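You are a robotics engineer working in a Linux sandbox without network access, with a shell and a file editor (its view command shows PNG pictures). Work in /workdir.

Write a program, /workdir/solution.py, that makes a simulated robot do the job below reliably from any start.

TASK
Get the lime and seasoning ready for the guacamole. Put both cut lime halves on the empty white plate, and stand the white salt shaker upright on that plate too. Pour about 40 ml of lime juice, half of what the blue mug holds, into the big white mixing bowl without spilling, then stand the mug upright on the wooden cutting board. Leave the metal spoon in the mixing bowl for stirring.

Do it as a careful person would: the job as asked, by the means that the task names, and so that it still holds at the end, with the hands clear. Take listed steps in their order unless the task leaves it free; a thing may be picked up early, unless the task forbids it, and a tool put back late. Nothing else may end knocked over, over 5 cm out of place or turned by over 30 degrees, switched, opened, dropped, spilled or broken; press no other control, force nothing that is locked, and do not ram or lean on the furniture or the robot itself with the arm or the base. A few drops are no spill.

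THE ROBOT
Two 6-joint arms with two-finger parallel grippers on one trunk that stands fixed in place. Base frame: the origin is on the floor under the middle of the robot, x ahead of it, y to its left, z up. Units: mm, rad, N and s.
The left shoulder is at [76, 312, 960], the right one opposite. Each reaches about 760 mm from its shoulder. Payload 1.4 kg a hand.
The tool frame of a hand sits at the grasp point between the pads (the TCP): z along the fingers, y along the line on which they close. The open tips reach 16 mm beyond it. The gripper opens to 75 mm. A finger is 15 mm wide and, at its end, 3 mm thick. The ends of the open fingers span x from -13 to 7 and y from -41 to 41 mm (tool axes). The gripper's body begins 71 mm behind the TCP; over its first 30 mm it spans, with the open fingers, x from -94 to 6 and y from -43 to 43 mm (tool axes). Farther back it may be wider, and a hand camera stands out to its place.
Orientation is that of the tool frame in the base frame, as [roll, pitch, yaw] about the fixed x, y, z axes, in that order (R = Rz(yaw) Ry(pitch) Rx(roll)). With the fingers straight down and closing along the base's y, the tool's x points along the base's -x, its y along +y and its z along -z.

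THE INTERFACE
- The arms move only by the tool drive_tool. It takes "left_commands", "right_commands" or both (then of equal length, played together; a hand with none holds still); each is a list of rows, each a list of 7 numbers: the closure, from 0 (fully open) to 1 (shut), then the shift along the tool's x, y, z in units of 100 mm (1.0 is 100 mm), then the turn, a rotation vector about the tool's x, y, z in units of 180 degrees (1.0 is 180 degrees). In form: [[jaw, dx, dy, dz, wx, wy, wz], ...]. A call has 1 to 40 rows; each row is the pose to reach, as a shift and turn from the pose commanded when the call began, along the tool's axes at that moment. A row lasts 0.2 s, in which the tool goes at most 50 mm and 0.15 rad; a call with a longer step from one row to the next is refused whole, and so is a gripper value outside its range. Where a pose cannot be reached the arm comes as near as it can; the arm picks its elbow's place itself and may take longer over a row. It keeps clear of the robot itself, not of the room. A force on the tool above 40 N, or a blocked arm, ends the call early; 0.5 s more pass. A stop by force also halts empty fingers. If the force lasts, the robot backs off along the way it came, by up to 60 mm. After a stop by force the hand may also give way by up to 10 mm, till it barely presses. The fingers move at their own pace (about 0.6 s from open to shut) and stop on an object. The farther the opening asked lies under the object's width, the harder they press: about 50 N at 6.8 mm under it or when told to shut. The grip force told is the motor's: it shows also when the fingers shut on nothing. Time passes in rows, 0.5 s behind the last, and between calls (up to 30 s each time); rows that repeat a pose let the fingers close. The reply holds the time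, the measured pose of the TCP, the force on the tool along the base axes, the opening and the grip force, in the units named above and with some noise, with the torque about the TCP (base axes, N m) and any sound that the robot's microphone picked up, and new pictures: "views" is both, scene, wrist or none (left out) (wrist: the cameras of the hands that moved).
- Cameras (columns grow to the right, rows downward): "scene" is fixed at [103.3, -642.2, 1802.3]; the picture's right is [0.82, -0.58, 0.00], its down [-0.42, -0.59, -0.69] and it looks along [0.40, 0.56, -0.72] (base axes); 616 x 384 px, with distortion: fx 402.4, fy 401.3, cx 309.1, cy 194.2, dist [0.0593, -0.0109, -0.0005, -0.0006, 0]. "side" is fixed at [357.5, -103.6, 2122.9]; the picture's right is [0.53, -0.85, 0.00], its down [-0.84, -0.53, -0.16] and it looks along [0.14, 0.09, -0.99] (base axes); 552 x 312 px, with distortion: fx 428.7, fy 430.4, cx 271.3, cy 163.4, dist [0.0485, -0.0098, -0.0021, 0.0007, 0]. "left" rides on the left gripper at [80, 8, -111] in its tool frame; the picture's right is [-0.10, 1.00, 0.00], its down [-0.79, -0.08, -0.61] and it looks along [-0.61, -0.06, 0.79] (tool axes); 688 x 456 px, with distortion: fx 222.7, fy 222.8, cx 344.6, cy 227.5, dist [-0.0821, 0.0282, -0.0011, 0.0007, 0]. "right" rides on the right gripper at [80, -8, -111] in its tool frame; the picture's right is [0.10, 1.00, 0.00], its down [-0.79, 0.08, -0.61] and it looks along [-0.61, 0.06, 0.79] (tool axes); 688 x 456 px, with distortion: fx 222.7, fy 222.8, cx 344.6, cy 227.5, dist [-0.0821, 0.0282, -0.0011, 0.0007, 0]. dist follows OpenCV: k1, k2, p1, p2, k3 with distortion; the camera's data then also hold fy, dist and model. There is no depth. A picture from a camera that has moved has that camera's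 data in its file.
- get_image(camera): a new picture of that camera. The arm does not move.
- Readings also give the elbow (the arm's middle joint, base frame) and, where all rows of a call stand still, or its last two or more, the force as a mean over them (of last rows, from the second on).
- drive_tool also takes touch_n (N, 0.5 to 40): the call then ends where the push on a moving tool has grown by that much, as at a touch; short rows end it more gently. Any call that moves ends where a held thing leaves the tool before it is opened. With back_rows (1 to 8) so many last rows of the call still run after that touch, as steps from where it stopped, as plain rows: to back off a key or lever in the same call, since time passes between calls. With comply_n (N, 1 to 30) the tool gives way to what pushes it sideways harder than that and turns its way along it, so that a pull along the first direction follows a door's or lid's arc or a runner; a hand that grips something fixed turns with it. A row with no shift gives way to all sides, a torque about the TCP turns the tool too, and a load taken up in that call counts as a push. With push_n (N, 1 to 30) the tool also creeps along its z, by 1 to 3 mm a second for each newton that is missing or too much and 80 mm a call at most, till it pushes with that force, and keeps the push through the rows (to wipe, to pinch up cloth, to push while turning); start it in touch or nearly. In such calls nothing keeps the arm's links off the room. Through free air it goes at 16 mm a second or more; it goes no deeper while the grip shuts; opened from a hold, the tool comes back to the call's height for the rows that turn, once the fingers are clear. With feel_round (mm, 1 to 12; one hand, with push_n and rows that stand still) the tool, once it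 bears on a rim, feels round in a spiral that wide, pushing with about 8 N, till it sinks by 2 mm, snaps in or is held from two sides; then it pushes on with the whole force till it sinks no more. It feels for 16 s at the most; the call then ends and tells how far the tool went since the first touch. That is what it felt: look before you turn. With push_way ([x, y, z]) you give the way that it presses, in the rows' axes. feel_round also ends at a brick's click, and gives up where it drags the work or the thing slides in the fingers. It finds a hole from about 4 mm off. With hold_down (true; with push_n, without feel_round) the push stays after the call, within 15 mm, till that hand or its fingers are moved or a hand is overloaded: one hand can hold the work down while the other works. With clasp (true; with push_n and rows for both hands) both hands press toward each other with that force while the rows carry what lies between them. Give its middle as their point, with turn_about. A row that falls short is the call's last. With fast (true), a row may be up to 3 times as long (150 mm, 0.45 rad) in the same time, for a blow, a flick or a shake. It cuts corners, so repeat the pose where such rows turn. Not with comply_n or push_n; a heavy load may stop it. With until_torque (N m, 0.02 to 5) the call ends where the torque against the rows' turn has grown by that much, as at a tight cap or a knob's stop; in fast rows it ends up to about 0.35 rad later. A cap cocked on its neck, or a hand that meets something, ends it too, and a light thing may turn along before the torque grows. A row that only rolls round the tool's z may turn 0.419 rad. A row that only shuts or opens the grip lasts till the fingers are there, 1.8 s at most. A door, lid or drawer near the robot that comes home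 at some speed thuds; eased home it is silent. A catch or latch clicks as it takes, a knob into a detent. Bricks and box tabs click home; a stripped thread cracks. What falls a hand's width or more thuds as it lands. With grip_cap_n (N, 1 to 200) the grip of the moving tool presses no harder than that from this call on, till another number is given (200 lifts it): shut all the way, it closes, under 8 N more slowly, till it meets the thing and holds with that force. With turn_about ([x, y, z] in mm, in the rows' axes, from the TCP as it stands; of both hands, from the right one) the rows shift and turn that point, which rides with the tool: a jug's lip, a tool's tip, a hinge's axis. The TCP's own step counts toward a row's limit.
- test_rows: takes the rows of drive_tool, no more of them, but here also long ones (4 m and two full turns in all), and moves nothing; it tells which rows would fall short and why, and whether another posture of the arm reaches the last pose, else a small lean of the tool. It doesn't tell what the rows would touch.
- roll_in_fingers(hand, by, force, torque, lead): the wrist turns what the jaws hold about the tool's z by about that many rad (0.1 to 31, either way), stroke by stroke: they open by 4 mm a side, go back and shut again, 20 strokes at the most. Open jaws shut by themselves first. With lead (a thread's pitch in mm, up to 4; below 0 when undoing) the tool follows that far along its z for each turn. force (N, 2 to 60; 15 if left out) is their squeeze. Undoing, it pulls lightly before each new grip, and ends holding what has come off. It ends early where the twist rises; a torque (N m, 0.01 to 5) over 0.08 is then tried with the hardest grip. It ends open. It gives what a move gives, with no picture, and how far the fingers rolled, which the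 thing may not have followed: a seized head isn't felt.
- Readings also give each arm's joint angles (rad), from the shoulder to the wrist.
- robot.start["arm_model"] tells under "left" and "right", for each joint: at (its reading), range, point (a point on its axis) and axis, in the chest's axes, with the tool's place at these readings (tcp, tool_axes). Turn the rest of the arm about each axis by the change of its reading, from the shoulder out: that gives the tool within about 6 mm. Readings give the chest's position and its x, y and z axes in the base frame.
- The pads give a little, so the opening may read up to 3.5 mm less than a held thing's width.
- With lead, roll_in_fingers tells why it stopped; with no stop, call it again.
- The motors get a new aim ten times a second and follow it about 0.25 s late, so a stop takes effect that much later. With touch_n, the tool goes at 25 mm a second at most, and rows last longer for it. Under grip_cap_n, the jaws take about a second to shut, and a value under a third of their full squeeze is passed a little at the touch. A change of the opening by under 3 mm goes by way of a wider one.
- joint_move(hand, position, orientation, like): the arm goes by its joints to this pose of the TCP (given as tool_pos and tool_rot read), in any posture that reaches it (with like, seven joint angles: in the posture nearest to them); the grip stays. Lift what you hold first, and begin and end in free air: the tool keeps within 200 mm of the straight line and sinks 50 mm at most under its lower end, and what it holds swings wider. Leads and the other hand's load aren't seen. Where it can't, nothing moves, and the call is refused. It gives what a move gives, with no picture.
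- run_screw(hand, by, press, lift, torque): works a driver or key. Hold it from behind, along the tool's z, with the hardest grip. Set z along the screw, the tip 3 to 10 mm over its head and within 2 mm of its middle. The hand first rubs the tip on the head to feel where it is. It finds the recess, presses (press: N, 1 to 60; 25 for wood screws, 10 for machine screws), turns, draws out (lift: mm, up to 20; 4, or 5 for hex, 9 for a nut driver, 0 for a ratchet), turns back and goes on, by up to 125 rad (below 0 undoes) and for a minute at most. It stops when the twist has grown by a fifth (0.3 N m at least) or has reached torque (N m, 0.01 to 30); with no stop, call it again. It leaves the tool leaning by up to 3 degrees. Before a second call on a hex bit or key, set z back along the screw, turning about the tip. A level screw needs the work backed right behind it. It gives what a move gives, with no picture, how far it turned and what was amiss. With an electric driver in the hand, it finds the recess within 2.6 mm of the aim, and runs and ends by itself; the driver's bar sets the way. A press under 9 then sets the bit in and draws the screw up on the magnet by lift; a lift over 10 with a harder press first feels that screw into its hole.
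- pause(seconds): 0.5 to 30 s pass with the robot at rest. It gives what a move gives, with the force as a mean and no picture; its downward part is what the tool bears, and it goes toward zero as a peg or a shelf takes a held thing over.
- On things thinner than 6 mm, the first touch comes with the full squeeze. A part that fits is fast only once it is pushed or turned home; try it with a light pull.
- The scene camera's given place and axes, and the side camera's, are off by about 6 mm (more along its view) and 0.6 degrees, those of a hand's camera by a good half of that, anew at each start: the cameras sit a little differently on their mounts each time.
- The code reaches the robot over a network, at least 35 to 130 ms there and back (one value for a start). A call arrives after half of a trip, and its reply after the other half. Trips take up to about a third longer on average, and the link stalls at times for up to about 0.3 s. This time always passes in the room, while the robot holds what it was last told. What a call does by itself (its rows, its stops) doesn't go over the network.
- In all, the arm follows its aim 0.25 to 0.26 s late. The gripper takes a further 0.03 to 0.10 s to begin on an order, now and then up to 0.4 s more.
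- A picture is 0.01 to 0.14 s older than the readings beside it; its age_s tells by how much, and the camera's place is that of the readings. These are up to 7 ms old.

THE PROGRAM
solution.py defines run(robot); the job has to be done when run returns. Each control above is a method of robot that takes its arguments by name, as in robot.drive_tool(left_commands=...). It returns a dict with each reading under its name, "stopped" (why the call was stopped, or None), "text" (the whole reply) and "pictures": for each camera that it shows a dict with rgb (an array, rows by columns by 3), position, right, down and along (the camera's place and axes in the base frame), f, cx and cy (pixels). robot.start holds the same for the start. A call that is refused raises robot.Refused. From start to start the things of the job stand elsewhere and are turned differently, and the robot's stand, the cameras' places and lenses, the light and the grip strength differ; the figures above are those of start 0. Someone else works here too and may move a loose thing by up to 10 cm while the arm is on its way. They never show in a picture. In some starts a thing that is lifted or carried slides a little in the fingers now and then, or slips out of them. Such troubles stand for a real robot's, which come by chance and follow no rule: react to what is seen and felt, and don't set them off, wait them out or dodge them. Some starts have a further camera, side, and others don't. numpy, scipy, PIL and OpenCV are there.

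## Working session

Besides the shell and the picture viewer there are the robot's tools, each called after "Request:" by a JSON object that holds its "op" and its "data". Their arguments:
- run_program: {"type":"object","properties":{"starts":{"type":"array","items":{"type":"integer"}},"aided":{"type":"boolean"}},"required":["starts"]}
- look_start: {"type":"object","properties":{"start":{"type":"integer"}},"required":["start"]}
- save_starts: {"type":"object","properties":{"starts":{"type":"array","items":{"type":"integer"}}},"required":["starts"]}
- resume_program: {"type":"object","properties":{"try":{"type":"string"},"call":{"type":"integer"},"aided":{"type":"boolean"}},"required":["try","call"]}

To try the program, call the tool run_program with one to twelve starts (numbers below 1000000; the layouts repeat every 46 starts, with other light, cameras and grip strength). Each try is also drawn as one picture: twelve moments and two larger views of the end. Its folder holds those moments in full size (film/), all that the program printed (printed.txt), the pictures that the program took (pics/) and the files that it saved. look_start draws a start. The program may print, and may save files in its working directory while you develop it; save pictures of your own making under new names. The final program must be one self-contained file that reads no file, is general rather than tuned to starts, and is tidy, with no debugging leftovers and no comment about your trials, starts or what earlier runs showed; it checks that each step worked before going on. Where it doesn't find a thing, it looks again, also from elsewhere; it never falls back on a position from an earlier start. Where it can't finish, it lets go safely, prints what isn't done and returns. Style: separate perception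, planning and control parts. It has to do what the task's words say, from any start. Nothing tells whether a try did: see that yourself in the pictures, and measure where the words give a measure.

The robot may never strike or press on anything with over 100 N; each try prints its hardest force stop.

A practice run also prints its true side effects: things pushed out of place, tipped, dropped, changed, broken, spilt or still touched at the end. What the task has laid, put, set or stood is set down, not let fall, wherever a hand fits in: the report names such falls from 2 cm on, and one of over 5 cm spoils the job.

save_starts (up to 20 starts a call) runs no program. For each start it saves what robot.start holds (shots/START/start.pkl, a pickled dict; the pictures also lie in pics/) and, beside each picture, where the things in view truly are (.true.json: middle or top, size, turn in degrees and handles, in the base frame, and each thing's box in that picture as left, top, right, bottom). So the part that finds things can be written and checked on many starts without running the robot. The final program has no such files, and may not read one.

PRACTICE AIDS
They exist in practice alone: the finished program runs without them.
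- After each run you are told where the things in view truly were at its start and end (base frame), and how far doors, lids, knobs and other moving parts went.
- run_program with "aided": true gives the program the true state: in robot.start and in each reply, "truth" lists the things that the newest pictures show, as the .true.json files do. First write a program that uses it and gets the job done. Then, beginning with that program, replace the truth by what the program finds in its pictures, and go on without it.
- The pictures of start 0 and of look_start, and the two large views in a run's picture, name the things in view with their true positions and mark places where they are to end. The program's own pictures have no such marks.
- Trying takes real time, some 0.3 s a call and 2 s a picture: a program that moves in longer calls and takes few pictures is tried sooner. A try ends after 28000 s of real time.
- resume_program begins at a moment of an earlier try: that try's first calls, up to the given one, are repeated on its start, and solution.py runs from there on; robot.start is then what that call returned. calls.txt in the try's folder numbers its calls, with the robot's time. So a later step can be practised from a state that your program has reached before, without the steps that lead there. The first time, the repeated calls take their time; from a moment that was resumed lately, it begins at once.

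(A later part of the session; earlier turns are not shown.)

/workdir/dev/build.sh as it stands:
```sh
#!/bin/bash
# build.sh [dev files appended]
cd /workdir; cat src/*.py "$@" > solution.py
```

```bash
cd /workdir; cat src/a*.py
```

```text
"""Lime halves and salt onto the plate, half the mug's juice and the spoon into the bowl.

Parts: geometry, perception, planning, control, the job. Units are mm, rad and N.
Poses are 4 x 4 matrices in the base frame. A thing's frame sits in the middle of its foot.
"""
import contextlib
import copy
import itertools
import re
from dataclasses import dataclass
from functools import partial

import cv2
import numpy as np
from scipy.spatial import ConvexHull
from scipy.spatial.distance import cdist
from scipy.spatial.transform import Rotation

# ======================================================================================
# GEOMETRY: poses, the arms' kinematics and the shapes of the hand and of the things
# ======================================================================================

DEG = np.pi / 180
UP = np.array([0.0, 0.0, 1.0])


class Trouble(Exception):
    """A step didn't work; the message says what was seen."""


def unit(v):
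    v = np.asarray(v, float)
    return v / np.maximum(np.linalg.norm(v, axis=-1, keepdims=True), 1e-12)


def wrap(angle):
    return (angle + np.pi) % (2 * np.pi) - np.pi


def bearing(v):
    return np.arctan2(v[..., 1], v[..., 0])


def level(angle):
    """The level unit vector with this bearing."""
    angle = np.asarray(angle, float)
    return np.stack([np.cos(angle), np.sin(angle), 0 * angle], -1)


def shift(v):
    v = np.asarray(v, float)
    pose = np.tile(np.eye(4), v.shape[:-1] + (1, 1))
    pose[..., :3, 3] = v
    return pose


def spin(axis, angle):
    """The turn about axis 0, 1 or 2 by an angle, or by each of many."""
    angle = np.asarray(angle, float)
    i, j = (axis + 1) % 3, (axis + 2) % 3
    pose = np.tile(np.eye(4), angle.shape + (1, 1))
    pose[..., i, i] = pose[..., j, j] = np.cos(angle)
    pose[..., j, i] = np.sin(angle)
    pose[..., i, j] = -np.sin(angle)
    return pose


def nudged(pose, twist):
    """The pose shifted by twist[:3] and turned about its own origin by twist[3:]."""
    out = pose.copy()
    out[..., :3, :3] = cv2.Rodrigues(np.array(twist[3:], float))[0] @ pose[..., :3, :3]
    out[..., :3, 3] += twist[:3]
    return out


def twist_between(a, b):
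    """The twist that nudges pose a into pose b."""
    turn = Rotation.from_matrix(b[:3, :3] @ a[:3, :3].T).as_rotvec()
    return np.r_[b[:3, 3] - a[:3, 3], turn]


def inverse(pose):
    return np.linalg.inv(pose)


def carry(pose, points):
    """Points of a frame, in the frame that its pose (or each of many) is given in."""
    return np.asarray(points, float) @ np.swapaxes(pose[..., :3, :3], -1, -2) + pose[..., None, :3, 3]


def tilt_of(pose):
    return np.arccos(np.clip(pose[..., 2, 2], -1, 1))


def hand_pose(place, heading, pitch, lean=0.0):
    """Fingers pitched from straight down toward the heading, then leant about it."""
    down = np.diag([-1.0, 1.0, -1.0, 1.0])
    return shift(place) @ spin(2, heading) @ spin(0, lean) @ spin(1, -np.asarray(pitch)) @ down


# ---- the arms ------------------------------------------------------------------------

HANDS = ("left", "right")
MIRROR = {"left": -1.0, "right": 1.0}
ARM_BASE = {"left": np.array([60.0, 300.0, 960.0]), "right": np.array([60.0, -300.0, 960.0])}
SHOULDER, UPPER_ARM, WRIST = 20.0, 264.0, 74.0
FOREARM = np.array([245.0, 0.0, 60.0])
FLANGE_TO_TOOL = np.array([[0, 0, 1, 166.3], [0, 1, 0, 0], [-1, 0, 0, -44.0], [0, 0, 0, 1]])
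JOINT_LOW = np.array([-2.583, -1.536, 0.035, -1.536, 0.035, -2.059])
JOINT_HIGH = np.array([3.019, 2.059, 3.054, 1.536, 3.107, 2.059])
STIFFNESS = np.array([80, 80, 80, 10, 10, 10]) * 1e3
FULL_OPENING = 75.0


def arm_frames(hand, q):
    """Frames of upper arm, forearm, wrist and tool at the joint angles q[..., 6]."""
    q, side = np.asarray(q, float), MIRROR[hand]
    upper = shift(ARM_BASE[hand]) @ spin(2, side * q[..., 0]) @ shift([SHOULDER, 0, 0]) @ spin(1, q[..., 1])
    fore = upper @ shift([0, 0, UPPER_ARM]) @ spin(1, q[..., 2] - np.pi / 2)
    wrist = fore @ shift(FOREARM) @ spin(1, q[..., 3])
    flange = wrist @ shift([WRIST, 0, 0]) @ spin(2, side * (np.pi / 2 - q[..., 4])) @ spin(0, side * q[..., 5])
    return upper, fore, wrist, flange @ FLANGE_TO_TOOL


def arm_angles(hand, tool):
    """Joint angles for a tool pose (or many), and the mm of reach that are left over."""
    side = MIRROR[hand]
    flange = tool @ inverse(FLANGE_TO_TOOL)
    centre, along, top = flange[..., :3, 3] - ARM_BASE[hand], flange[..., :3, 0], flange[..., :3, 2]
    heading = bearing(centre)
    ahead, across = level(heading), level(heading + np.pi / 2)
    rise = np.arctan2(along[..., 2], np.sum(along * ahead, -1))
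    out = np.sum(centre * ahead, -1) - SHOULDER - WRIST * np.cos(rise)
    high = centre[..., 2] - WRIST * np.sin(rise)
    span, fore, crook = np.hypot(out, high), np.linalg.norm(FOREARM), np.arctan2(FOREARM[2], FOREARM[0])
    bend = np.arccos(np.clip((span**2 - UPPER_ARM**2 - fore**2) / (2 * UPPER_ARM * fore), -1, 1))
    lift = np.arctan2(high, out) + np.arctan2(fore * np.sin(bend), UPPER_ARM + fore * np.cos(bend))
    axis = UP * np.cos(rise)[..., None] - ahead * np.sin(rise)[..., None]
    swing = np.arcsin(np.clip(np.sum(along * across, -1), -1, 1))
    roll = np.arctan2(np.sum(top * np.cross(along, axis), -1), np.sum(top * axis, -1))
    q = [side * heading, np.pi / 2 - lift, bend + crook, lift - bend - crook - rise,
         np.pi / 2 - side * swing, side * roll]
    return np.stack(q, -1), UPPER_ARM + fore - span


def arm_give(hand, q, centre):
    """How far the joints give way for each newton of weight at this point of the tool frame."""
    heights = carry(arm_frames(hand, q[..., None, :] + 1e-4 * np.eye(7, 6))[3], [centre])[..., 0, 2]
    return (heights[..., :6] - heights[..., 6:]) / 1e-4 / STIFFNESS


class Arm:
    """An arm as it truly stands: with its joints' offsets, its base's error and some play."""

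    def __init__(self, hand, errors, play):
        self.hand, self.offsets, self.play = hand, errors[:6], play
        self.base = nudged(shift(ARM_BASE[hand]), errors[6:]) @ shift(-ARM_BASE[hand])

    def true_angles(self, read_pose):
        return arm_angles(self.hand, read_pose)[0] + self.offsets

    def true_pose(self, read_pose):
        return self.frames(self.true_angles(read_pose))[3]

    def read_pose(self, angles):
        """The pose that the robot would read at true angles, kept within the joints' ranges."""
        return arm_frames(self.hand, np.clip(angles - self.offsets, JOINT_LOW + 0.01, JOINT_HIGH - 0.01))[3]

    def frames(self, angles):
        *links, tool = (self.base @ frame for frame in arm_frames(self.hand, angles))
        return (*links, nudged(tool, self.play))

    def solve(self, tool):
        """The true angles for tool poses, and the least slack (mm or degrees) to the arm's limits."""
        angles, reach = arm_angles(self.hand, inverse(self.base) @ nudged(tool, -self.play))
        return angles, np.minimum(reach, self.slack(angles))

    def slack(self, angles):
        low, high = JOINT_LOW + np.maximum(self.offsets, 0), JOINT_HIGH + np.minimum(self.offsets, 0)
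        return np.minimum(angles - low, high - angles).min(-1) / DEG


def beads(start, end, radius, gap=None):
    """Spheres (x, y, z, radius) along a line."""
    count = int(np.ceil(np.linalg.norm(np.subtract(end, start)) / (gap or radius))) + 1
    return np.c_[np.linspace(start, end, count), np.full(count, radius)]


def ring(radius, height, bead, count):
    return np.c_[radius * level(np.arange(count) * 2 * np.pi / count) + height * UP, np.full(count, bead)]


LINK_SPHERES = (
    beads((0, 0, 40), (0, 0, UPPER_ARM), 45.0, 56),
    beads((0, 0, 50), FOREARM, 42.0, 50),
    np.array([[40, 0, 0, 42], [WRIST, 0, 0, 38], [WRIST, 0, 50, 38], [35, 0, 50, 36.0]]),
)


def hand_spheres(hand, opening):
    """The hand as spheres in the tool frame: those of body and camera, and those of the fingers."""
    y = -8 * MIRROR[hand]
    body = [beads((-44, 0, -166), (-44, 0, -110), 33.0), beads((72, y, -125), (-15, 0, -145), 6.0, 14),
            np.array([[87.0, y, -120.0, 17.0]])]
    body += [beads((x, -32, -84), (x, 32, -84), 18.0, 22) for x in (-8, -44, -80)]
    fingers = [beads((4.3, 1.6, 14.4), (-2.5, 1.6, 14.4), 1.7, 4), beads((3.5, 2.5, 7), (2, 4.3, -13), 3.2, 7),
               beads((-9, 2.5, 5), (-32, 6, -30), 4.5, 11), beads((-1, 8, -27), (-5, 14, -58), 9.0, 16),
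               beads((-45, 9, -48), (-80, 11, -66), 11.0, 20)]
    fingers = np.vstack(fingers) + [0, opening / 2, 0, 0]
    return np.vstack(body), np.vstack([fingers, fingers * [1, -1, 1, 1]])


def placed(pose, spheres):
    """Spheres of a frame, carried to its pose (or each of many)."""
    centres = carry(pose, spheres[:, :3])
    return np.concatenate([centres, np.broadcast_to(spheres[:, 3:], centres.shape[:-1] + (1,))], -1)


def arm_spheres(hand, frames, opening):
    """An arm at these frames as spheres: those of links, body and camera, and those of the fingers."""
    body, fingers = hand_spheres(hand, opening)
    parts = [placed(frame, spheres) for frame, spheres in zip(frames, LINK_SPHERES + (body,))]
    return np.concatenate(parts, -2), placed(frames[3], fingers)


class Solid:
    """A convex body that tells its outline as seen from an eye."""

    def __init__(self, points):
        hull = ConvexHull(points)
        face, k = np.nonzero(hull.neighbors > np.arange(len(hull.neighbors))[:, None])
        self.planes = hull.equations
        self.edge_faces = np.c_[face, hull.neighbors[face, k]]
        self.edges = hull.points[np.c_[hull.simplices[face, (k + 1) % 3], hull.simplices[face, (k + 2) % 3]]]
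        self.middle = hull.points[hull.vertices].mean(0)
        self.corners = hull.points[hull.vertices]

    def outline(self, eye, gap):
        """Outline points in their order, gap rad apart as seen, and their outward normals."""
        front = self.planes[:, :3] @ eye + self.planes[:, 3] > 0
        edges = self.edges[front[self.edge_faces[:, 0]] != front[self.edge_faces[:, 1]]]
        if not len(edges):
            return np.zeros((0, 3)), np.zeros((0, 3))
        cuts = np.ceil(np.linalg.norm(edges[:, 1] - edges[:, 0], axis=1) / 2).astype(int)
        edge = np.repeat(np.arange(len(edges)), cuts)
        step = (edges[edge, 1] - edges[edge, 0]) / cuts[edge, None]
        points = edges[edge, 0] + step * (np.arange(len(edge)) - (np.cumsum(cuts) - cuts)[edge] + 0.5)[:, None]
        rays = points - eye
        normals = np.cross(rays, step)
        seen_length = np.linalg.norm(normals, axis=1) / np.sum(rays**2, 1)
        normals = unit(normals * np.sign(np.sum((points - self.middle) * normals, 1))[:, None])
        sight = unit(self.middle - eye)
        across = unit(np.cross(sight, [0.3, 0.5, 0.8]))
        order = np.argsort(np.arctan2(rays @ across, rays @ np.cross(sight, across)))
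        way = np.cumsum(seen_length[order])
        keep = order[np.unique(np.searchsorted(way, np.arange(min(gap, way[-1]) / 2, way[-1], gap)))]
        return points[keep], normals[keep]


def lathe(profile):
    return Solid(np.vstack([ring(radius, height, 0, 40)[:, :3] for radius, height in profile]))


def block(*spans):
    return Solid(np.array(list(itertools.product(*spans)), float))


FINGER = np.array([(6, 0, 16), (6, 3, 16), (-4, 0, 16), (-4, 3, 16), (-50, 0, -48), (-50, 20, -48),
                   (6, 0, -71), (6, 28, -57), (-90, 0, -71), (-90, 22, -71)], float)
FINGER_SOLIDS = {side: Solid(FINGER * [1, side, 1]) for side in (-1, 1)}
PALM_SOLIDS = (block((-94, 8), (-50, 50), (-101, -63)), block((-78, -10), (-32, 32), (-200, -101)))
FINGER_EDGES = (((6, 3.1, 16), (6, 8.6, -13)), ((6, 8.6, -13), (6, 25, -52)), ((-3.6, 0, 16), (-36.6, 0, -30)))

# ---- the things ----------------------------------------------------------------------

COUNTER_TOP, BOARD_THICKNESS, PLATE_FLOOR = 915.0, 20.0, 6.0
BOARD_TOP = COUNTER_TOP + BOARD_THICKNESS
BOARD_HALF = np.array([188.5, 257.5])
MUG_HEIGHT, MUG_WALL, MUG_FLOOR = 95.0, 37.0, 5.0
BOWL_HEIGHT, BOWL_RADIUS, BOWL_FLOOR = 96.0, 109.0, 6.0


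@dataclass
class Shape:
    colour: str  # the colour map in which it stands out
    solids: tuple  # its convex parts, for outlines; the first one is the easiest to find
    walls: tuple = ()  # (r0, z0, r1, z1, half thickness), turned about its z, for clearance
    knobs: np.ndarray = None  # spheres for the parts that aren't round
    spheres: np.ndarray = None  # all of it as spheres, for carrying
    round: bool = True  # whether it looks the same from all sides
    weight: float = 0.0
    centre: tuple = (0, 0, 0)  # of its weight


def slab(side_view, half_width):
    """A flat part, given by (x, z) points, that is as wide as given at each of them."""
    halves = np.broadcast_to(half_width, len(side_view))
    return Solid(np.array([(x, s * w, z) for (x, z), w in zip(side_view, halves) for s in (-1, 1)], float))


HANDLE_LINE = [(42, 78), (52, 82), (63, 78), (70, 68), (72.5, 55), (70, 43), (62, 31), (52, 22), (42, 18)]
HANDLE_RIDGE = [(34, 80), (44, 84), (53, 86), (64, 82), (72, 73), (77, 58), (75, 44), (67, 30), (55, 19), (34, 12)]
MUG_HANDLE = np.array([(x, 0, z, 6.5) for x, z in HANDLE_LINE])
MUG_EAR = slab(HANDLE_LINE + HANDLE_RIDGE, [7] * len(HANDLE_LINE) + [2] * len(HANDLE_RIDGE))
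SPOON_END = -157.0
SPOON_HEAD = Solid(np.vstack([ring(1, 0, 0, 24)[:, :3] * [rx, ry, 0] + z * UP
                              for rx, ry, z in ((8, 5, 0), (22, 14, 5), (31, 19.5, 12))]))
SPOON_STEM = slab([(SPOON_END, 0.5), (SPOON_END, 3), (-145, 1.5), (-145, 4), (-120, 4), (-120, 6.5),
                   (-45, 14), (-45, 17)], [2.5, 2.5, 5.5, 5.5, 5.7, 5.7, 2.7, 2.7])
SPOON_SPHERES = np.vstack([beads((-154, 0, 3), (-45, 0, 15), 3.0, 8), [(-35, 0, 13, 3), (0, 0, 8, 8)],
                           beads((-18, 9, 10), (20, 9, 10), 6.0, 10), beads((-18, -9, 10), (20, -9, 10), 6.0, 10),
                           [(25, 0, 10, 5)]])
SHAPES = {
    "board": Shape("wood", (block(BOARD_HALF[0] * np.array([-1, 1]), BOARD_HALF[1] * np.array([-1, 1]),
                                  (0, BOARD_THICKNESS)),), round=False),
    "bowl": Shape("white", (lathe([(55, 0), (74, 4.5), (83.6, 19.3), (95, 38), (100.5, 48.4), (104.6, 63.8),
                                   (109.1, 95.5), (107.9, 96.5)]),),
                  walls=((0, 3, 68, 3, 3), (68, 4, 92, 38, 4), (92, 38, 102, 64, 4), (102, 64, 107, 93, 3))),
    "plate": Shape("white", (lathe([(52.5, 0), (99.2, 19.5), (97.4, 21.1)]),),
                   walls=((62, 4.5, 98, 18, 3),)),
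    "mug": Shape("blue", (lathe([(34.6, 0), (37.5, 3.3), (39.2, 93.9), (38, 95.8)]), MUG_EAR),
                 walls=((0, 3, 35, 3, 3), (35.5, 3, 37, 93, 2.2)), knobs=MUG_HANDLE, round=False,
                 spheres=np.vstack([ring(32, 6, 6, 16), ring(27, 35, 12, 10), ring(27, 62, 12, 10),
                                    ring(34, 90, 5, 18), MUG_HANDLE]), weight=3.5, centre=(2, 0, 40)),
    "salt": Shape("white", (lathe([(16, 0), (19.9, 2.1), (20.2, 84.3), (15.2, 90), (10, 90.4)]),),
                  walls=((0, 20, 0, 71, 20), (16, 4, 16, 86, 4)),
                  spheres=np.vstack([beads((0, 0, 20), (0, 0, 71), 20.0), ring(16, 4, 4, 8)]),
                  weight=1.2, centre=(0, 0, 45)),
    "lime": Shape("green", (lathe([(7.4, 0), (15.9, 5.6), (21.3, 12.1), (23.5, 22.2), (24.5, 27.6)]),),
                  walls=((0, 14, 10, 14, 13), (0, 24, 22, 24, 3.5)),
                  spheres=np.vstack([[(0, 0, 14, 14)], ring(18, 20, 7, 10)]), weight=0.3, centre=(0, 0, 17)),
    "spoon": Shape("metal", (SPOON_HEAD, SPOON_STEM), knobs=SPOON_SPHERES, spheres=SPOON_SPHERES, round=False,
                   weight=0.3, centre=(-50, 0, 10)),
}
FOOTPRINT = {"bowl": 75.0, "mug": 39.0, "salt": 20.0, "lime": 24.0, "spoon": 15.0}
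LIMES = ("first lime", "second lime")
THINGS = ("board", "bowl", "mug", "plate", *LIMES, "salt", "spoon")


def within_mug(points):
    """Whether points, given in the mug's frame, are in its hollow."""
    height = points[..., 2]
    return (np.hypot(points[..., 0], points[..., 1]) < 34 + height / 63) & (height > MUG_FLOOR) & (height < MUG_HEIGHT)


def kind_of(name):
    return name.split()[-1]


def shape_of(name):
    return SHAPES[kind_of(name)]
```

```bash
cd /workdir; cat src/b*.py
```

```text
# ======================================================================================
# PERCEPTION: outlines of the shapes are matched to colour edges; one Kalman filter holds
# the things' poses together with the errors of the arms and of the cameras
# ======================================================================================

# Weights of log red, green and blue, and the values that count as "not" and "quite" that colour.
COLOURS = {"wood": ((1, -1, 0), 0.1, 0.45), "white": ((-1, 0, 1), -0.75, -0.15), "blue": ((-1, 0, 1), -0.7, 0.3),
           "green": ((-2, 3, -1), 0.1, 0.8), "metal": ((-1, 1, 0), -0.5, -0.05), "dark": ((-2, -0.5, 1.5), -7, -3)}
ARM_SPREAD = np.r_[np.array([0.5, 0.8, 0.8, 4, 2, 1.5]) * DEG, 10, 6, 6, np.array([0.4, 0.6, 0.3]) * DEG]
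PLAY_SPREAD = np.r_[1.2, 1.2, 1.2, np.full(3, 0.3 * DEG)]
MOUNT_SPREAD = np.r_[2.3, 2.3, 4.5, np.full(3, 0.3 * DEG)]
FIXED_SPREAD = np.r_[6, 6, 12, np.full(3, 0.6 * DEG)]
SLIP_SPREAD = np.r_[2.5, 1.5, 2.5, np.array([2, 5, 2]) * DEG]
COMPASS = np.arange(-180, 180, 4) * DEG
# The evidence needed to call a thing found; 1 is a whole, clear outline in one picture.
FOUND = {"board": 0.2, "bowl": 0.3, "plate": 0.2, "mug": 0.3, "salt": 0.35, "lime": 0.4, "spoon": 0.3}


def sample(image, pixels):
    """The image's values at pixels [rows, columns, 2]."""
    pixels = np.float32(pixels)
    parts = [cv2.remap(image, pixels[i:i + 30000], None, cv2.INTER_LINEAR, borderMode=cv2.BORDER_REPLICATE)
             for i in range(0, len(pixels), 30000)]
    return np.concatenate(parts)


def grid(middle, half, step):
    xs, ys = (np.arange(m - h, m + h + 1, step) for m, h in zip(middle, half))
    return np.stack(np.meshgrid(xs, ys, [0.0]), -1).reshape(-1, 3)


def camera_pose(picture):
    left, _, right = np.linalg.svd(np.c_[picture["right"], picture["down"], picture["along"]])
    pose = shift(picture["position"])
    pose[:3, :3] = left @ right
    return pose


class View:
    """One picture: its lens, its colour maps, and what is known to stand in front of what."""

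    def __init__(self, name, picture):
        self.name = name
        self.given = camera_pose(picture)
        self.pose = self.given
        self.focal = np.array([picture["f"], picture.get("fy", picture["f"])])
        self.centre = np.array([picture["cx"], picture["cy"]])
        self.distortion = np.array(picture.get("dist", np.zeros(5)), float)
        self.rgb = cv2.GaussianBlur(np.float32(picture["rgb"]), (0, 0), 0.7)
        self.size = np.array(self.rgb.shape[1::-1])
        logs = np.log(self.rgb + 6)
        self.maps = {colour: np.clip((logs @ np.float32(weights) - low) / (high - low), 0, 1)
                     for colour, (weights, low, high) in COLOURS.items()}
        self.depth = self.paint = None

    @property
    def eye(self):
        return self.pose[:3, 3]

    def project(self, points):
        """Pixels of points; those beside or behind the camera fall outside the picture."""
        local = (points - self.eye) @ self.pose[:3, :3]
        ahead = np.maximum(local[..., 2], np.hypot(local[..., 0], local[..., 1]) / 2.4 + 1e-9)
        x, y = local[..., 0] / ahead, local[..., 1] / ahead
        k1, k2, p1, p2, k3 = self.distortion
        r = x * x + y * y
        gain = 1 + r * (k1 + r * (k2 + r * k3))
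        bent = [x * gain + 2 * p1 * x * y + p2 * (r + 2 * x * x), y * gain + p1 * (r + 2 * y * y) + 2 * p2 * x * y]
        return np.stack(bent, -1) * self.focal + self.centre

    def rays(self, pixels):
        """The directions in which the camera sees these pixels."""
        lens = np.array([[self.focal[0], 0, self.centre[0]], [0, self.focal[1], self.centre[1]], [0, 0, 1]])
        flat = cv2.undistortPoints(np.float64(pixels)[:, None], lens, self.distortion)[:, 0]
        return np.c_[flat, np.ones(len(flat))] @ self.pose[:3, :3].T

    def trace(self, points, normals):
        """Pixels of points, and the pixels that they move for each mm along their normals."""
        pixels = self.project(points)
        return pixels, (self.project(points + 0.1 * normals) - pixels) * 10

    def outline(self, solid, pose, gap):
        """The outline of a solid at a pose, in the base frame, with points gap pixels apart."""
        points, normals = solid.outline(carry(inverse(pose), [self.eye])[0], gap / self.focal[0])
        return carry(pose, points), normals @ pose[:3, :3].T

    def cover(self, solids, spheres):
        """Draw (solid, pose, colour) and the arms' spheres into a depth picture."""
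        drawn = [(np.linalg.norm(carry(pose, [solid.middle]) - self.eye) * (colour != "dark") + 1e4 * flat,
                  self.project(self.outline(solid, pose, 5)[0]), list(COLOURS).index(colour))
                 for solid, pose, colour, flat in solids]
        for centre, radius in ((sphere[:3], sphere[3]) for sphere in spheres):
            distance = np.linalg.norm(centre - self.eye)
            across = unit(np.cross(centre - self.eye, [0.3, 0.5, 0.8]))
            rim = ring(radius + 6, 0, 0, 10)[:, :2] @ [across, np.cross(unit(centre - self.eye), across)]
            if (centre - self.eye) @ self.pose[:3, 2] > 0:
                drawn.append((distance, self.project(centre + rim), list(COLOURS).index("dark")))
        self.depth = np.full(self.rgb.shape[:2], 1e5, np.float32)
        self.paint = np.full(self.rgb.shape[:2], 255, np.uint8)
        for distance, polygon, paint in sorted(drawn, key=lambda item: -item[0]):
            if len(polygon) > 2:
                polygon = [np.rint(polygon).astype(np.int32)]
                cv2.fillPoly(self.depth, polygon, float(distance))
                cv2.fillPoly(self.paint, polygon, paint)
        self.depth = cv2.erode(self.depth, np.ones((5, 5), np.uint8))

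    def cells(self, pixels):
        index = np.clip(np.rint(pixels), 0, self.size - 1).astype(int)
        return index[..., 1], index[..., 0]

    def shows(self, pixels, distance):
        """Whether these pixels are in the picture with nothing known nearer than the distance."""
        inside = np.all((pixels > 4) & (pixels < self.size - 5), -1)
        return inside & (self.depth[self.cells(pixels)] > distance - 1)

    def shows_edge(self, pixels, steps, distance, colour):
        """As shows, and with another colour behind the edge."""
        behind = self.paint[self.cells(pixels + 3 * unit(steps))]
        return self.shows(pixels, distance) & (behind != list(COLOURS).index(colour))

    def contrast(self, colour, pixels, steps, inward, outward):
        """How much more of the colour lies so many mm inside these edge points than outside."""
        scale = np.maximum(np.linalg.norm(steps, axis=-1, keepdims=True), 1e-6)
        inner = sample(self.maps[colour], pixels - steps * np.maximum(inward, 1.0 / scale))
        outer = sample(self.maps[colour], pixels + steps * np.maximum(outward, 2.0 / scale))
        return np.clip(inner - outer, -0.2, 0.4)

    def find_edges(self, colour, pixels, ways, windows):
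        """Pixels along each way to the edge where the colour ends, and the size of that step."""
        far = int(np.ceil(windows.max()))
        offsets = np.arange(-far, far + 1.0)
        line = sample(self.maps[colour], pixels[:, None] + np.arange(-far - 3, far + 4.0)[:, None] * ways[:, None])
        steps = cv2.filter2D(line, -1, np.float32([[1, 1, 1, 0, -1, -1, -1]]) / 3)[:, 3:-3]
        merit = np.minimum(steps, 0.5 + 0.1 * steps) * np.exp(-0.5 * (offsets / windows[:, None]) ** 2)
        best = np.where(np.abs(offsets) <= windows[:, None], merit, -1).argmax(1)
        fine = np.arange(-2.5, 2.6, 0.5)
        line = sample(self.rgb, pixels[:, None] + (offsets[best, None] + fine)[..., None] * ways[:, None])
        slope = np.linalg.norm(line[:, 2:] - line[:, :-2], axis=2)
        slope = np.maximum(slope - 0.7 * slope.max(1, keepdims=True), 0) + 1e-9
        return offsets[best] + slope @ fine[1:-1] / slope.sum(1), steps[np.arange(len(best)), best]


@dataclass
class Marks:
    """Outline points of one thing in one picture."""
    name: str
    colour: str
    points: np.ndarray
    normals: np.ndarray
    share: float  # the part of the whole outline that they are
    motion: np.ndarray  # how each moves, relative to the camera, with the filter's state


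def motion_of(points, pose, slope):
    """How points of a body move with the state, given how its pose does."""
    return slope[None, :3] + np.cross(slope[3:].T[None], (points - pose[:3, 3])[:, None]).swapaxes(1, 2)


class World:
    """What is known about the things, the arms and the cameras."""

    def __init__(self):
        self.slots, self.mean, self.cov = {}, np.zeros(0), np.zeros((0, 0))
        self.anchors, self.holders = {}, {}
        self.read, self.opening, self.mounts = {}, {}, {}
        self.scene_eye = None
        self.leaning_spoon = []  # its spheres, once it has been let go in the bowl
        self.handle_votes = np.zeros(len(COMPASS))
        self.random = np.random.default_rng(0)
        for hand in HANDS:
            self.reset(hand + " arm", ARM_SPREAD)
            self.reset(hand + " play", PLAY_SPREAD)
            self.reset(hand, MOUNT_SPREAD)
        for camera in ("scene", "side"):
            self.reset(camera, FIXED_SPREAD)

    # ---- the state

    def reset(self, name, spread):
        if name not in self.slots:
            self.slots[name] = np.arange(len(spread)) + len(self.mean)
            self.mean, self.cov = np.pad(self.mean, (0, len(spread))), np.pad(self.cov, (0, len(spread)))
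        slot = self.slots[name]
        self.mean[slot] = self.cov[slot] = self.cov[:, slot] = 0
        self.loosen(name, spread)

    def loosen(self, name, spread):
        slot = self.slots[name]
        self.cov[slot, slot] += np.square(spread)

    def note_arm(self, hand, pose, opening):
        """New readings; the play of the joints is forgotten with the way gone."""
        if hand in self.read:
            moved = twist_between(self.read[hand], pose)
            kept = np.exp(-(np.linalg.norm(moved[:3]) + 200 * np.linalg.norm(moved[3:])) / 300)
            slot = self.slots[hand + " play"]
            self.mean[slot] *= kept
            self.cov[slot] *= kept
            self.cov[:, slot] *= kept
            self.loosen(hand + " play", PLAY_SPREAD * np.sqrt(1 - kept**2))
        self.read[hand], self.opening[hand] = pose, opening

    def put(self, name, pose, spread):
        """The thing rests about here."""
        turn = 0.0 if shape_of(name).round else min(spread, 8.0) * DEG
        self.anchors[name], self.holders[name] = shift(pose[:3, 3]) @ spin(2, bearing(pose[:3, 0])), None
        self.reset(name, [spread, spread, 0.3, 0, 0, turn])
        if name == "mug":
            self.handle_votes = 0.1 * np.cos(COMPASS - bearing(pose[:3, 0]))

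    def put_in_hand(self, name, hand, pose_in_hand):
        self.anchors[name], self.holders[name] = pose_in_hand, hand
        self.reset(name, SLIP_SPREAD)

    def unsettle(self, name):
        """Allow for a thing having been nudged, or having slid in the fingers."""
        turn = 0.0 if shape_of(name).round or name == "board" else 2 * DEG
        self.loosen(name, SLIP_SPREAD if self.holders[name] else [3, 3, 0, 0, 0, turn])

    def forget(self, name):
        self.anchors.pop(name, None)
        self.holders.pop(name, None)

    def load_of(self, hand):
        return next((name for name, holder in self.holders.items() if holder == hand), None)

    # ---- poses that follow from the state

    def arm(self, hand, state=None):
        state = self.mean if state is None else state
        return Arm(hand, state[self.slots[hand + " arm"]], state[self.slots[hand + " play"]])

    def tool(self, hand, state=None):
        return self.arm(hand, state).true_pose(self.read[hand])

    def angles(self, hand):
        return self.arm(hand).true_angles(self.read[hand])

    def spheres(self, hand):
        return np.vstack(arm_spheres(hand, self.arm(hand).frames(self.angles(hand)), self.opening[hand]))

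    def in_hand(self, name, state=None):
        return nudged(self.anchors[name], (self.mean if state is None else state)[self.slots[name]])

    def pose(self, name, state=None):
        hand = self.holders[name]
        return self.tool(hand, state) @ self.in_hand(name, state) if hand else self.in_hand(name, state)

    def place(self, name):
        return self.pose(name)[:3, 3]

    def camera(self, view, state=None):
        error = nudged(np.eye(4), (self.mean if state is None else state)[self.slots[view.name]])
        if view.name in HANDS:
            return self.tool(view.name, state) @ self.mounts[view.name] @ error
        return view.given @ error

    def slope(self, pose_of, slots, hand):
        """The twist of a pose for each unit of the state."""
        slope, here = np.zeros((6, len(self.mean))), pose_of(self.mean)
        slots = slots + ([hand + " arm", hand + " play"] if hand in HANDS else [])
        for i in np.concatenate([self.slots[name] for name in slots]):
            state = self.mean.copy()
            state[i] += 1e-4
            slope[:, i] = twist_between(here, pose_of(state)) / 1e-4
        return slope

    def on_board(self, places, inset=0.0):
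        local = carry(inverse(self.pose("board")), np.reshape(places, (-1, 3)))
        return np.all(np.abs(local[:, :2]) < BOARD_HALF - inset, 1).reshape(np.shape(places)[:-1])

    def grounded(self, places, thing):
        """These places at the height of whatever would carry the thing there."""
        places = np.array(places, float)
        places[..., 2] = np.where(self.on_board(places), BOARD_TOP, COUNTER_TOP)
        for name in ("plate", "bowl"):
            if name in self.anchors and name != thing:
                inside = np.linalg.norm((places - self.place(name))[..., :2], axis=-1) < 90
                places[..., 2] = np.where(inside, self.place(name)[2] + PLATE_FLOOR, places[..., 2])
        return places

    # ---- pictures

    def prepare(self, view, without=None):
        """Set the picture's camera pose and what hides what in it, without one thing or solid."""
        view.pose = self.camera(view)
        solids = [(solid, self.pose(name), shape_of(name).colour, name == "plate")
                  for name in self.anchors if name not in ("board", without)
                  for solid in shape_of(name).solids if solid is not without]
        spheres = []
        for hand in HANDS:
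            tool = self.tool(hand)
            solids += [(solid, tool, "dark", False) for solid in PALM_SOLIDS if hand == view.name]
            solids += [(solid, tool @ shift([0, side * self.opening[hand] / 2, 0]), "dark", False)
                       for side, solid in FINGER_SOLIDS.items() if hand == view.name]
            if hand != view.name:
                spheres += list(self.spheres(hand))
        view.cover(solids, spheres)

    def thing_marks(self, view, slopes):
        marks = []
        for name in self.anchors:
            shape, pose = shape_of(name), self.pose(name)
            parts, count = [], 1e-9
            for solid in shape.solids:
                points, normals = view.outline(solid, pose, 8 if name == "board" else 3)
                distance = np.linalg.norm(carry(pose, [solid.middle]) - view.eye)
                distance += {"board": 2e4, "plate": 1e4}.get(name, 0)
                keep = view.shows_edge(*view.trace(points, normals), distance, shape.colour)
                parts.append(np.c_[points, normals][keep])
                count += len(points)
            parts = np.vstack(parts)
            if len(parts) >= 5:
                points, normals = np.hsplit(parts[::1 + len(parts) // 100], 2)
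                motion = motion_of(points, pose, slopes[name]) - motion_of(points, view.pose, slopes["camera"])
                marks.append(Marks(name, shape.colour, points, normals, len(parts) / count, motion))
        return marks

    def finger_marks(self, view, slopes):
        tool, points, normals = self.tool(view.name), [], []
        for side, (k, (start, end)) in itertools.product((-1, 1), enumerate(FINGER_EDGES)):
            line = carry(tool, (beads(start, end, 3.0)[1:, :3] + [0, self.opening[view.name] / 2, 0]) * [1, side, 1])
            normal = unit(np.cross(line - view.eye, line[-1] - line[0]))
            points.append(line)
            normals.append(normal * np.sign(normal @ tool[:3, 1] * side * (1 if k < 2 else -1))[:, None])
        points, normals = np.vstack(points), np.vstack(normals)
        motion = motion_of(points, tool, slopes["tool"]) - motion_of(points, view.pose, slopes["camera"])
        return [Marks("fingers", "dark", points, normals, 1.0, motion)]

    def rough_fit(self, view, marks):
        """Try many states that the filter deems possible; go to the one that fits best."""
        values, vectors = np.linalg.eigh(self.cov)
        root = vectors * np.sqrt(np.maximum(values, 0))
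        thinned = [(m, slice(None, None, 1 + len(m.points) // 30)) for m in marks]
        traces = [view.trace(m.points[k], m.normals[k]) for m, k in thinned]
        doubt = np.vstack([np.einsum("ni,nij->nj", m.normals[k], m.motion[k]) @ root
                           * np.linalg.norm(steps, axis=1)[:, None] for (m, k), (_, steps) in zip(thinned, traces)])
        _, sizes, ways = np.linalg.svd(doubt / np.sqrt(len(doubt)), full_matrices=False)
        if sizes[0] < 2.0:
            return
        ways, best = ways[:6] @ root.T, np.zeros(len(sizes[:6]))
        for width, count in ((1.2, 2500), (0.4, 800), (0.15, 400)):
            blur = np.clip(width * sizes[0] / 4, 2.0, 7.0)
            scatter = np.minimum(1.2, width * sizes[0] / np.maximum(sizes[:6], 1e-6))
            tries = best + np.r_[[0 * best], self.random.normal(size=(count, len(best))) * scatter]
            merit = -0.15 * np.sum(tries**2, 1)
            for (m, k), (_, steps) in zip(thinned, traces):
                pixels = view.project(m.points[k] + np.einsum("nij,sj->sni", m.motion[k] @ ways.T, tries))
                merit += view.contrast(m.colour, pixels, unit(steps), blur, blur).sum(1)
            best = tries[merit.argmax()]
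        self.mean = self.mean + best @ ways

    def fine_fit(self, view, marks_of, slopes, prior):
        """Pull the outlines onto the edges; tell for each thing how much shows and how well it fits."""
        fits, cov = {}, self.cov
        for turn, (pixel_window, window) in enumerate(((9, 6), (7, 4), (5, 3), (3, 2), (3, 2))):
            if turn % 2 == 0:
                self.prepare(view)
            view.pose = self.camera(view)
            rows, misses, scales, widths, weights = [], [], [], [], []
            for m in marks_of(view, slopes):
                pixels, steps = view.trace(m.points, m.normals)
                scale = np.linalg.norm(steps, axis=1)
                width = np.clip(window * scale, pixel_window, 2.5 * pixel_window)
                miss, step = view.find_edges(m.colour, pixels, unit(steps), width)
                clear = step > 0.1
                fits[m.name] = (m.share, np.mean(clear & (np.abs(miss) < np.maximum(1.5, 1.8 * scale))))
                trusted = turn < 3 or fits[m.name][1] > 0.35
                rows.append(np.einsum("ni,nij->nj", m.normals, m.motion) * scale[:, None])
                misses.append(miss)
                widths.append(width / 3)
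                weights.append(trusted * clear * min(1, 30 / len(miss)) / (1.2**2 + (0.8 * scale) ** 2))
            if not rows:
                break
            rows, misses, widths, weights = (np.concatenate(a) for a in (rows, misses, widths, weights))
            start = self.mean
            for _ in range(4):
                weight = weights / (1 + ((misses - rows @ (self.mean - start)) / widths) ** 2) ** 2
                cov = np.linalg.solve(np.eye(len(prior)) + self.cov @ (rows.T * weight) @ rows, self.cov)
                self.mean = prior + cov @ (rows.T * weight) @ (misses + rows @ (start - prior))
        self.cov = (cov + cov.T) / 2
        self.prepare(view)
        return fits

    def absorb(self, view):
        """Update all that is known by a picture that was taken with the arms where they are."""
        slopes = {name: self.slope(lambda state: self.pose(name, state), [name], self.holders[name])
                  for name in self.anchors}
        slopes["camera"] = self.slope(lambda state: self.camera(view, state), [view.name], view.name)
        prior = self.mean
        self.prepare(view)
        marks = self.thing_marks(view, slopes)
        if marks:
            self.rough_fit(view, marks)
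        fits = self.fine_fit(view, self.thing_marks, slopes, prior)
        if "mug" in fits and fits["mug"][1] > 0.4 and not self.holders["mug"]:
            self.vote_on_handle(view)
        return fits

    def absorb_all(self, views):
        """Absorb pictures; tell for each thing how surely they show it (above 0) or its absence."""
        sureness = dict.fromkeys(self.anchors, 0.0)
        for view in views:
            for name, (share, fit) in self.absorb(view).items():
                sureness[name] += share * (fit - 0.4)
        return sureness

    def vote_on_handle(self, view):
        """Turn the mug to where the pictures so far show its handle, or could be hiding it."""
        self.prepare(view, without=MUG_EAR)
        poses = shift(self.place("mug")) @ spin(2, COMPASS)
        self.handle_votes = 0.9 * self.handle_votes + self.evidence("mug", [MUG_EAR], poses, [view], 2.5)
        turn = wrap(COMPASS[self.handle_votes.argmax()] - bearing(self.pose("mug")[:3, 0]))
        if abs(turn) > 12 * DEG:
            self.anchors["mug"] = self.anchors["mug"] @ spin(2, turn)
            self.loosen("mug", [0, 0, 0, 0, 0, 8 * DEG])
        self.prepare(view)

    def calibrate_mount(self, view):
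        """Find how a hand's camera sits on its mount from the outline of the open fingers."""
        slopes = {"tool": self.slope(lambda state: self.tool(view.name, state), [], view.name),
                  "camera": self.slope(lambda state: self.camera(view, state), [view.name], view.name)}
        self.fine_fit(view, self.finger_marks, slopes, self.mean)

    # ---- searching

    def evidence(self, name, solids, poses, views, slack):
        """For each pose, the sum over the views of how well the outline fits, to within slack mm."""
        colour, total = shape_of(name).colour, np.zeros(len(poses))
        for view in views:
            eyes = carry(inverse(poses), [view.eye])[:, 0]
            merit, count = np.zeros(len(poses)), np.full(len(poses), 1e-9)
            groups = np.unique(np.rint(unit(eyes) * 5) @ [1, 11, 121], return_inverse=True)[1]
            for solid, group in itertools.product(solids, range(groups.max() + 1)):
                members = np.flatnonzero(groups == group)
                eye = eyes[members].mean(0)
                size = np.ptp(solid.corners, axis=0)
                points, normals = solid.outline(eye, np.linalg.norm(size) / np.linalg.norm(eye - solid.middle) / 14)
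                if len(points) < 3:
                    continue
                turned = normals @ np.swapaxes(poses[members, :3, :3], 1, 2)
                pixels, steps = view.trace(carry(poses[members], points), turned)
                distance = np.linalg.norm(eyes[members] - solid.middle, axis=1)[:, None]
                seen = view.shows_edge(pixels, steps, distance + 2e4 * (name in ("board", "plate")), colour)
                contrast = view.contrast(colour, pixels, steps, min(slack, size[1] / 4), slack + 1)
                merit[members] += np.sum(seen * (contrast - 0.08), 1) / 0.32
                count[members] += len(points)
            total += merit / count
        return total

    def search(self, name, places, views, step, turns=(0.0,)):
        """The best pose of the thing with its foot near one of these places, and the evidence for it."""
        shape = shape_of(name)
        for view in views:
            self.prepare(view, without=name)
        poses = (shift(places)[:, None] @ spin(2, np.array(turns))).reshape(-1, 4, 4)
        merit = self.evidence(name, shape.solids[:1], poses, views, step * 0.7)
        best = poses[np.argsort(-merit)[:40]]
        if len(shape.solids) > 1:
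            best = (best[:, None] @ spin(2, COMPASS)).reshape(-1, 4, 4)
        merit = self.evidence(name, shape.solids, best, views, step * 0.6)
        return best[merit.argmax()], merit.max()

    def vacant(self, name, places):
        """Those of the places where no other small thing stands."""
        keep = np.ones(len(places), bool)
        for other in self.anchors:
            if other != name and other not in ("board", "plate") and not self.holders[other]:
                apart = np.linalg.norm((places - self.place(other))[:, :2], axis=1)
                keep &= apart > FOOTPRINT[kind_of(other)] + FOOTPRINT[kind_of(name)] - 10
        return places[keep]

    def look_for(self, name, views, near=None, radius=None):
        """Search a thing near a place, or wherever it may stand; tell whether it was found."""
        step = {"board": 14.0, "plate": 8.0, "bowl": 7.0}.get(name, 5.0)
        turns = {"board": np.arange(-30, 31, 5), "spoon": np.arange(0, 180, 45)}.get(name, np.zeros(1)) * DEG
        if near is not None:
            places = grid(near, (radius, radius), step)
            places = places[np.linalg.norm((places - near)[:, :2], axis=1) < radius]
        elif name == "board":
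            places = grid((620, 100), (250, 600), step)
        else:
            places = grid(self.place("board"), BOARD_HALF + ((40, 380) if name == "plate" else 20), step)
        if name in ("board", "plate"):
            places[:, 2] = COUNTER_TOP
            places = places if name == "board" else places[~self.on_board(places, -40)]
        else:
            places = self.vacant(name, self.grounded(places, name))
        pose, merit = self.search(name, places, views, step, turns)
        if merit > FOUND[kind_of(name)]:
            self.put(name, pose, 25.0 if len(views) == 1 else 10.0)
        return merit > FOUND[kind_of(name)]

    def spoon_in_bowl(self, view):
        """How clearly a picture shows a thin, dark line from the bowl's floor up to its rim; 1 is the most."""
        self.prepare(view, without="bowl")
        rim = self.place("bowl") + BOWL_HEIGHT * UP
        feet = self.place("bowl") + grid((0, 0), (42, 42), 7)[:, None, None] + 14 * UP
        runs = rim + ring(BOWL_RADIUS - 2, 2, 0, 180)[:, None, :3] - feet
        points = (feet + np.linspace(0.2, 1.2, 16)[:, None] * runs).reshape(-1, 16, 3)
        sights = view.eye - points
        pixels, steps = view.trace(points, unit(np.cross(sights, points[:, -1:] - points[:, :1])))
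        in_mouth = points + sights * (rim[2] - points[..., 2:]) / np.maximum(sights[..., 2:], 1)
        seen = np.linalg.norm(in_mouth - rim, axis=-1) < BOWL_RADIUS - 15
        seen &= view.shows(pixels, np.linalg.norm(sights, axis=-1))
        aside = unit(steps) * np.maximum(9 * np.linalg.norm(steps, axis=-1, keepdims=True), 3.0)
        matt = cv2.morphologyEx(np.log(view.rgb.mean(2) + 6), cv2.MORPH_OPEN, np.ones((7, 7), np.uint8))
        left, middle, right = (sample(matt, pixels + k * aside) for k in (-1, 0, 1))
        return np.max(np.mean(seen * np.clip((np.minimum(left, right) - middle) / 0.15, -0.5, 1), 1))

    def juice(self, view):
        """The ml in the mug by the level that best fits a picture of its inside, and how well it fits."""
        view.pose, pose = self.camera(view), self.pose("mug")
        mouth = grid((0, 0), (33, 33), 0.7)
        pixels = view.project(carry(pose, mouth[np.linalg.norm(mouth, axis=1) < 33] + MUG_HEIGHT * UP))
        colours, rays = sample(view.rgb, pixels[:, None])[:, 0], view.rays(pixels)
        yellow = (colours[:, 1] - colours[:, 2]) / (colours[:, 1] + 6)
        cubes = np.vstack([grid((0, 0), (36, 36), 1.0) + height * UP for height in np.arange(0.5, MUG_HEIGHT)])
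        heights = np.sort(carry(pose, cubes[within_mug(cubes)])[:, 2])
        amounts, fits = np.arange(2, 130, 1), []
        for height in heights[amounts * 1000]:
            wet = within_mug(carry(inverse(pose), view.eye + rays * (height - view.eye[2]) / rays[:, 2:]))
            fits.append(np.corrcoef(wet, yellow)[0, 1] if 0.03 < wet.mean() < 0.97 else 0.0)
        return np.mean(amounts[fits > max(fits) - 0.004]), max(fits)

    def survey(self, views):
        """Find all things that aren't known yet, the big ones first; tell which are still missing."""
        fixed = [view for view in views if view.name not in HANDS]
        for view in fixed:
            if "board" in self.anchors or self.look_for("board", [view]):
                for name in ("bowl", "mug"):
                    if name not in self.anchors:
                        self.look_for(name, [view])
                self.absorb(view)
        if "board" in self.anchors:
            for view in views[len(fixed):]:
                self.absorb(view)
            for name in THINGS:
                if name not in self.anchors:
                    self.look_for(name, views)
            for view in views:
                self.absorb(view)
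        return [name for name in THINGS if name not in self.anchors]
```

```bash
cd /workdir; cat dev/hook.py; ls runs
```

```text
# ---------------------------------------------------------------- dev hook
import pickle, time, traceback, copy
np.set_printoptions(precision=1, suppress=True, linewidth=200)
LOG = open('log.txt', 'w')
def log(*a): print(*a, file=LOG, flush=True)
def _wrap(cls, name, before=None, after=None):
    old = getattr(cls, name)
    def new(self, *a, **k):
        if before: before(self, *a, **k)
        r = old(self, *a, **k)
        if after: after(self, r, *a, **k)
        return r
    setattr(cls, name, new)
JL = open('joints.pkl', 'wb')
COUNT = dict(calls=0, pics=0)
def _draw(w, v, k=1):
    im = np.ascontiguousarray(np.uint8(np.clip(v.rgb[..., ::-1], 0, 255)))
    z = np.zeros((6, len(w.mean)))
    for m in w.thing_marks(v, {n: z for n in list(w.anchors) + ['camera']}):
        px, st = v.trace(m.points, m.normals); sc = np.linalg.norm(st, axis=1)
        miss, step = v.find_edges(m.colour, px, unit(st), np.clip(2 * sc, 3, 7))
        for a, o, s, c in zip(px, miss, step, sc):
            im[int(a[1] + .5), int(a[0] + .5)] = (255, 0, 255) if s < .1 else (0, 255, 0) if abs(o) < max(1.5, 1.8 * c) else (0, 0, 255)
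    return im
def _pic(self, v, camera):
    COUNT['pics'] += 1; COUNT['calls'] += 1; v.n = COUNT['calls']
def _abs_before(w, v):
    v.before = {h: w.tool(h) for h in HANDS}
    pickle.dump((w.__dict__, v.name, v.raw), open(f'w{v.n:03d}.pkl', 'wb')) if not getattr(v, 'saved', 0) else 0
    v.saved = 1
def _abs(w, fits, v):
    d = twist_between(v.before[v.name], w.tool(v.name)) if v.name in HANDS else np.zeros(6)
    log(f"  see {v.n} {v.name} dtool {d[:3]} {d[3:] / DEG}", ' '.join(f"{n[:3]}:{a:.2f}/{b:.2f}" for n, (a, b) in fits.items()))
    for n, h in w.holders.items():
        if h: log(f"    held {n} foot {w.place(n)} tilt {tilt_of(w.pose(n)) / DEG:.1f} moved {w.mean[w.slots[n]][:3]} {w.mean[w.slots[n]][3:] / DEG}")
    cv2.imwrite(f'v{v.n:03d}.jpg', _draw(w, v), [1, 93])
def _view(v, r, name, picture): v.raw = picture
def _note(b, r, reply):
    COUNT['reply'] = reply
    if 'truth' in reply and reply['truth']: COUNT['truth'] = reply['truth']
def _send(b, r, h, poses, **k):
    R = COUNT['reply']; t = b.world.tool(h)
    pickle.dump((COUNT['calls'], h, poses, b.world.read[h], R[h + '_joint angles'], b.world.load_of(h), R[h + '_force']), JL); JL.flush()
    log(f"    call {COUNT['calls']} t={R['t']} {h[0]} rows {len(poses)} at {t[:3, 3]} p{np.arccos(-t[2, 2]) / DEG:.0f} lead {(b.aim[h] - b.world.read[h])[:3, 3]} F {R[h + '_force']} w {R[h + '_width']} g {R[h + '_gripper_force']}", k or '')
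class _Robot:
    def __init__(s, r): s.r = r; s.start = r.start; s.Refused = r.Refused
    def get_image(s, **k): return s.r.get_image(**k)
    def __getattr__(s, n):
        def f(**k):
            r = getattr(s.r, n)(**k); COUNT['calls'] += 1
            extra = [l for l in r['text'].split('\n') if l.strip() and not l.startswith(('t:', 'left_', 'right_', 'chest', 'truth')) and 'joints allow' not in l and not (l.startswith('Done') and len(l) < 40)]
            extra = [l for l in extra if not l.startswith('stops so far')]
            if r['stopped'] or extra: log('    !!', r['stopped'], ' | '.join(extra)[:400])
            return r
        return f
_wrap(View, '__init__', None, _view); _wrap(Body, 'picture', None, _pic); _wrap(World, 'absorb', _abs_before, _abs); _wrap(Body, 'note', None, _note); _wrap(Body, 'send', None, _send)
_wrap(Body, 'settle', None, lambda b, r, h, g, *a, **k: log(f"   settled {twist_between(b.world.tool(h), g)[:3]}"))
_wrap(World, 'search', None, lambda w, r, n, *a, **k: log(f"  search {n} {r[0][:3, 3]} yaw {bearing(r[0][:3, 0]) / DEG:.0f} merit {r[1]:.2f}"))
for _n in ('take', 'set_down', 'let_go', 'park', 'survey', 'pour', 'recover', 'lay_spoon', 'hang_spoon'):
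    if hasattr(Job, _n): _wrap(Job, _n, (lambda n: lambda j, *a, **k: log(n.upper(), *[x for x in a if isinstance(x, str)], f"cpu {time.process_time():.0f}"))(_n))
def dump(j):
    w = j.world
    for n in w.anchors: log('  world', n, w.place(n), f"yaw {bearing(w.pose(n)[:3, 0]) / DEG:.0f} tilt {tilt_of(w.pose(n)) / DEG:.0f}")
    for h in HANDS: log('  arm', h, w.mean[w.slots[h + ' arm']] / np.r_[[DEG] * 6, 1, 1, 1, [DEG] * 3], 'mount', w.mean[w.slots[h]][:3])

def tr(name):
    return [{k: v for k, v in t.items() if k not in ('box', 'handles', 'name', 'size')} for t in COUNT.get('truth', []) if t.get('name') == name][:1]
_wrap(Body, 'wait', None, lambda b, r, s: log('   WAIT tilt', f"{tilt_of(b.world.pose('mug')) / DEG:.2f}", tr('mug'), tr('mixing bowl')))
_wrap(Job, 'stand_mug', None, lambda j, r: log('   MUG', tr('mug'), tr('mixing bowl')))
_wrap(Job, 'review', None, lambda j, r: dump(j))
_wrap(Job, 'get_ready', None, lambda j, r: dump(j))
_wrap(World, 'spoon_in_bowl', None, lambda w, r, v: log(f'   SPOONLINE {r:.2f}'))
_pm = plan_move
def plan_move(w, n, g):
    m = _pm(w, n, g); log(f'PLAN {n} {m.hand} cost {m.cost:.2f}', 'stop' if m.goal is not g else ''); return m
_print = print
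def print(*a, **k):
    if k: return _print(*a, **k)
    log('##', *a); _print(*a)
_run = run
def run(robot):
    try: _run(_Robot(robot))
    except Exception:
        log(traceback.format_exc()); _print(traceback.format_exc()[-400:])
004_start0
005_start0
005_start15
005_start36
005_start9
006_start0
007_start38
008_start38
009_start38
010_start38
010_start6
011_start38
011_start6
012_start38
012_start6
013_start15
013_start6
013_start7
014_start138
014_start145
014_start153
014_start164
015_start153
016_start153
017_start153
```

```bash
cd /workdir; ls runs/014_start145 | grep -v -E '^(v|w)[0-9]'; cat runs/014_start145/printed.txt | head -40; dev/build.sh dev/hook.py; python -c "import solution"; rm -f log.txt joints.pkl
```

```text
calls.txt
film
film.png
joints.pkl
log.txt
pics
printed.txt
solution.py
Trouble: there is no place for the second lime in reach
Trouble: the mug has moved
juice 76 fit 0.93
juice 41 fit 0.89
All is done.
```

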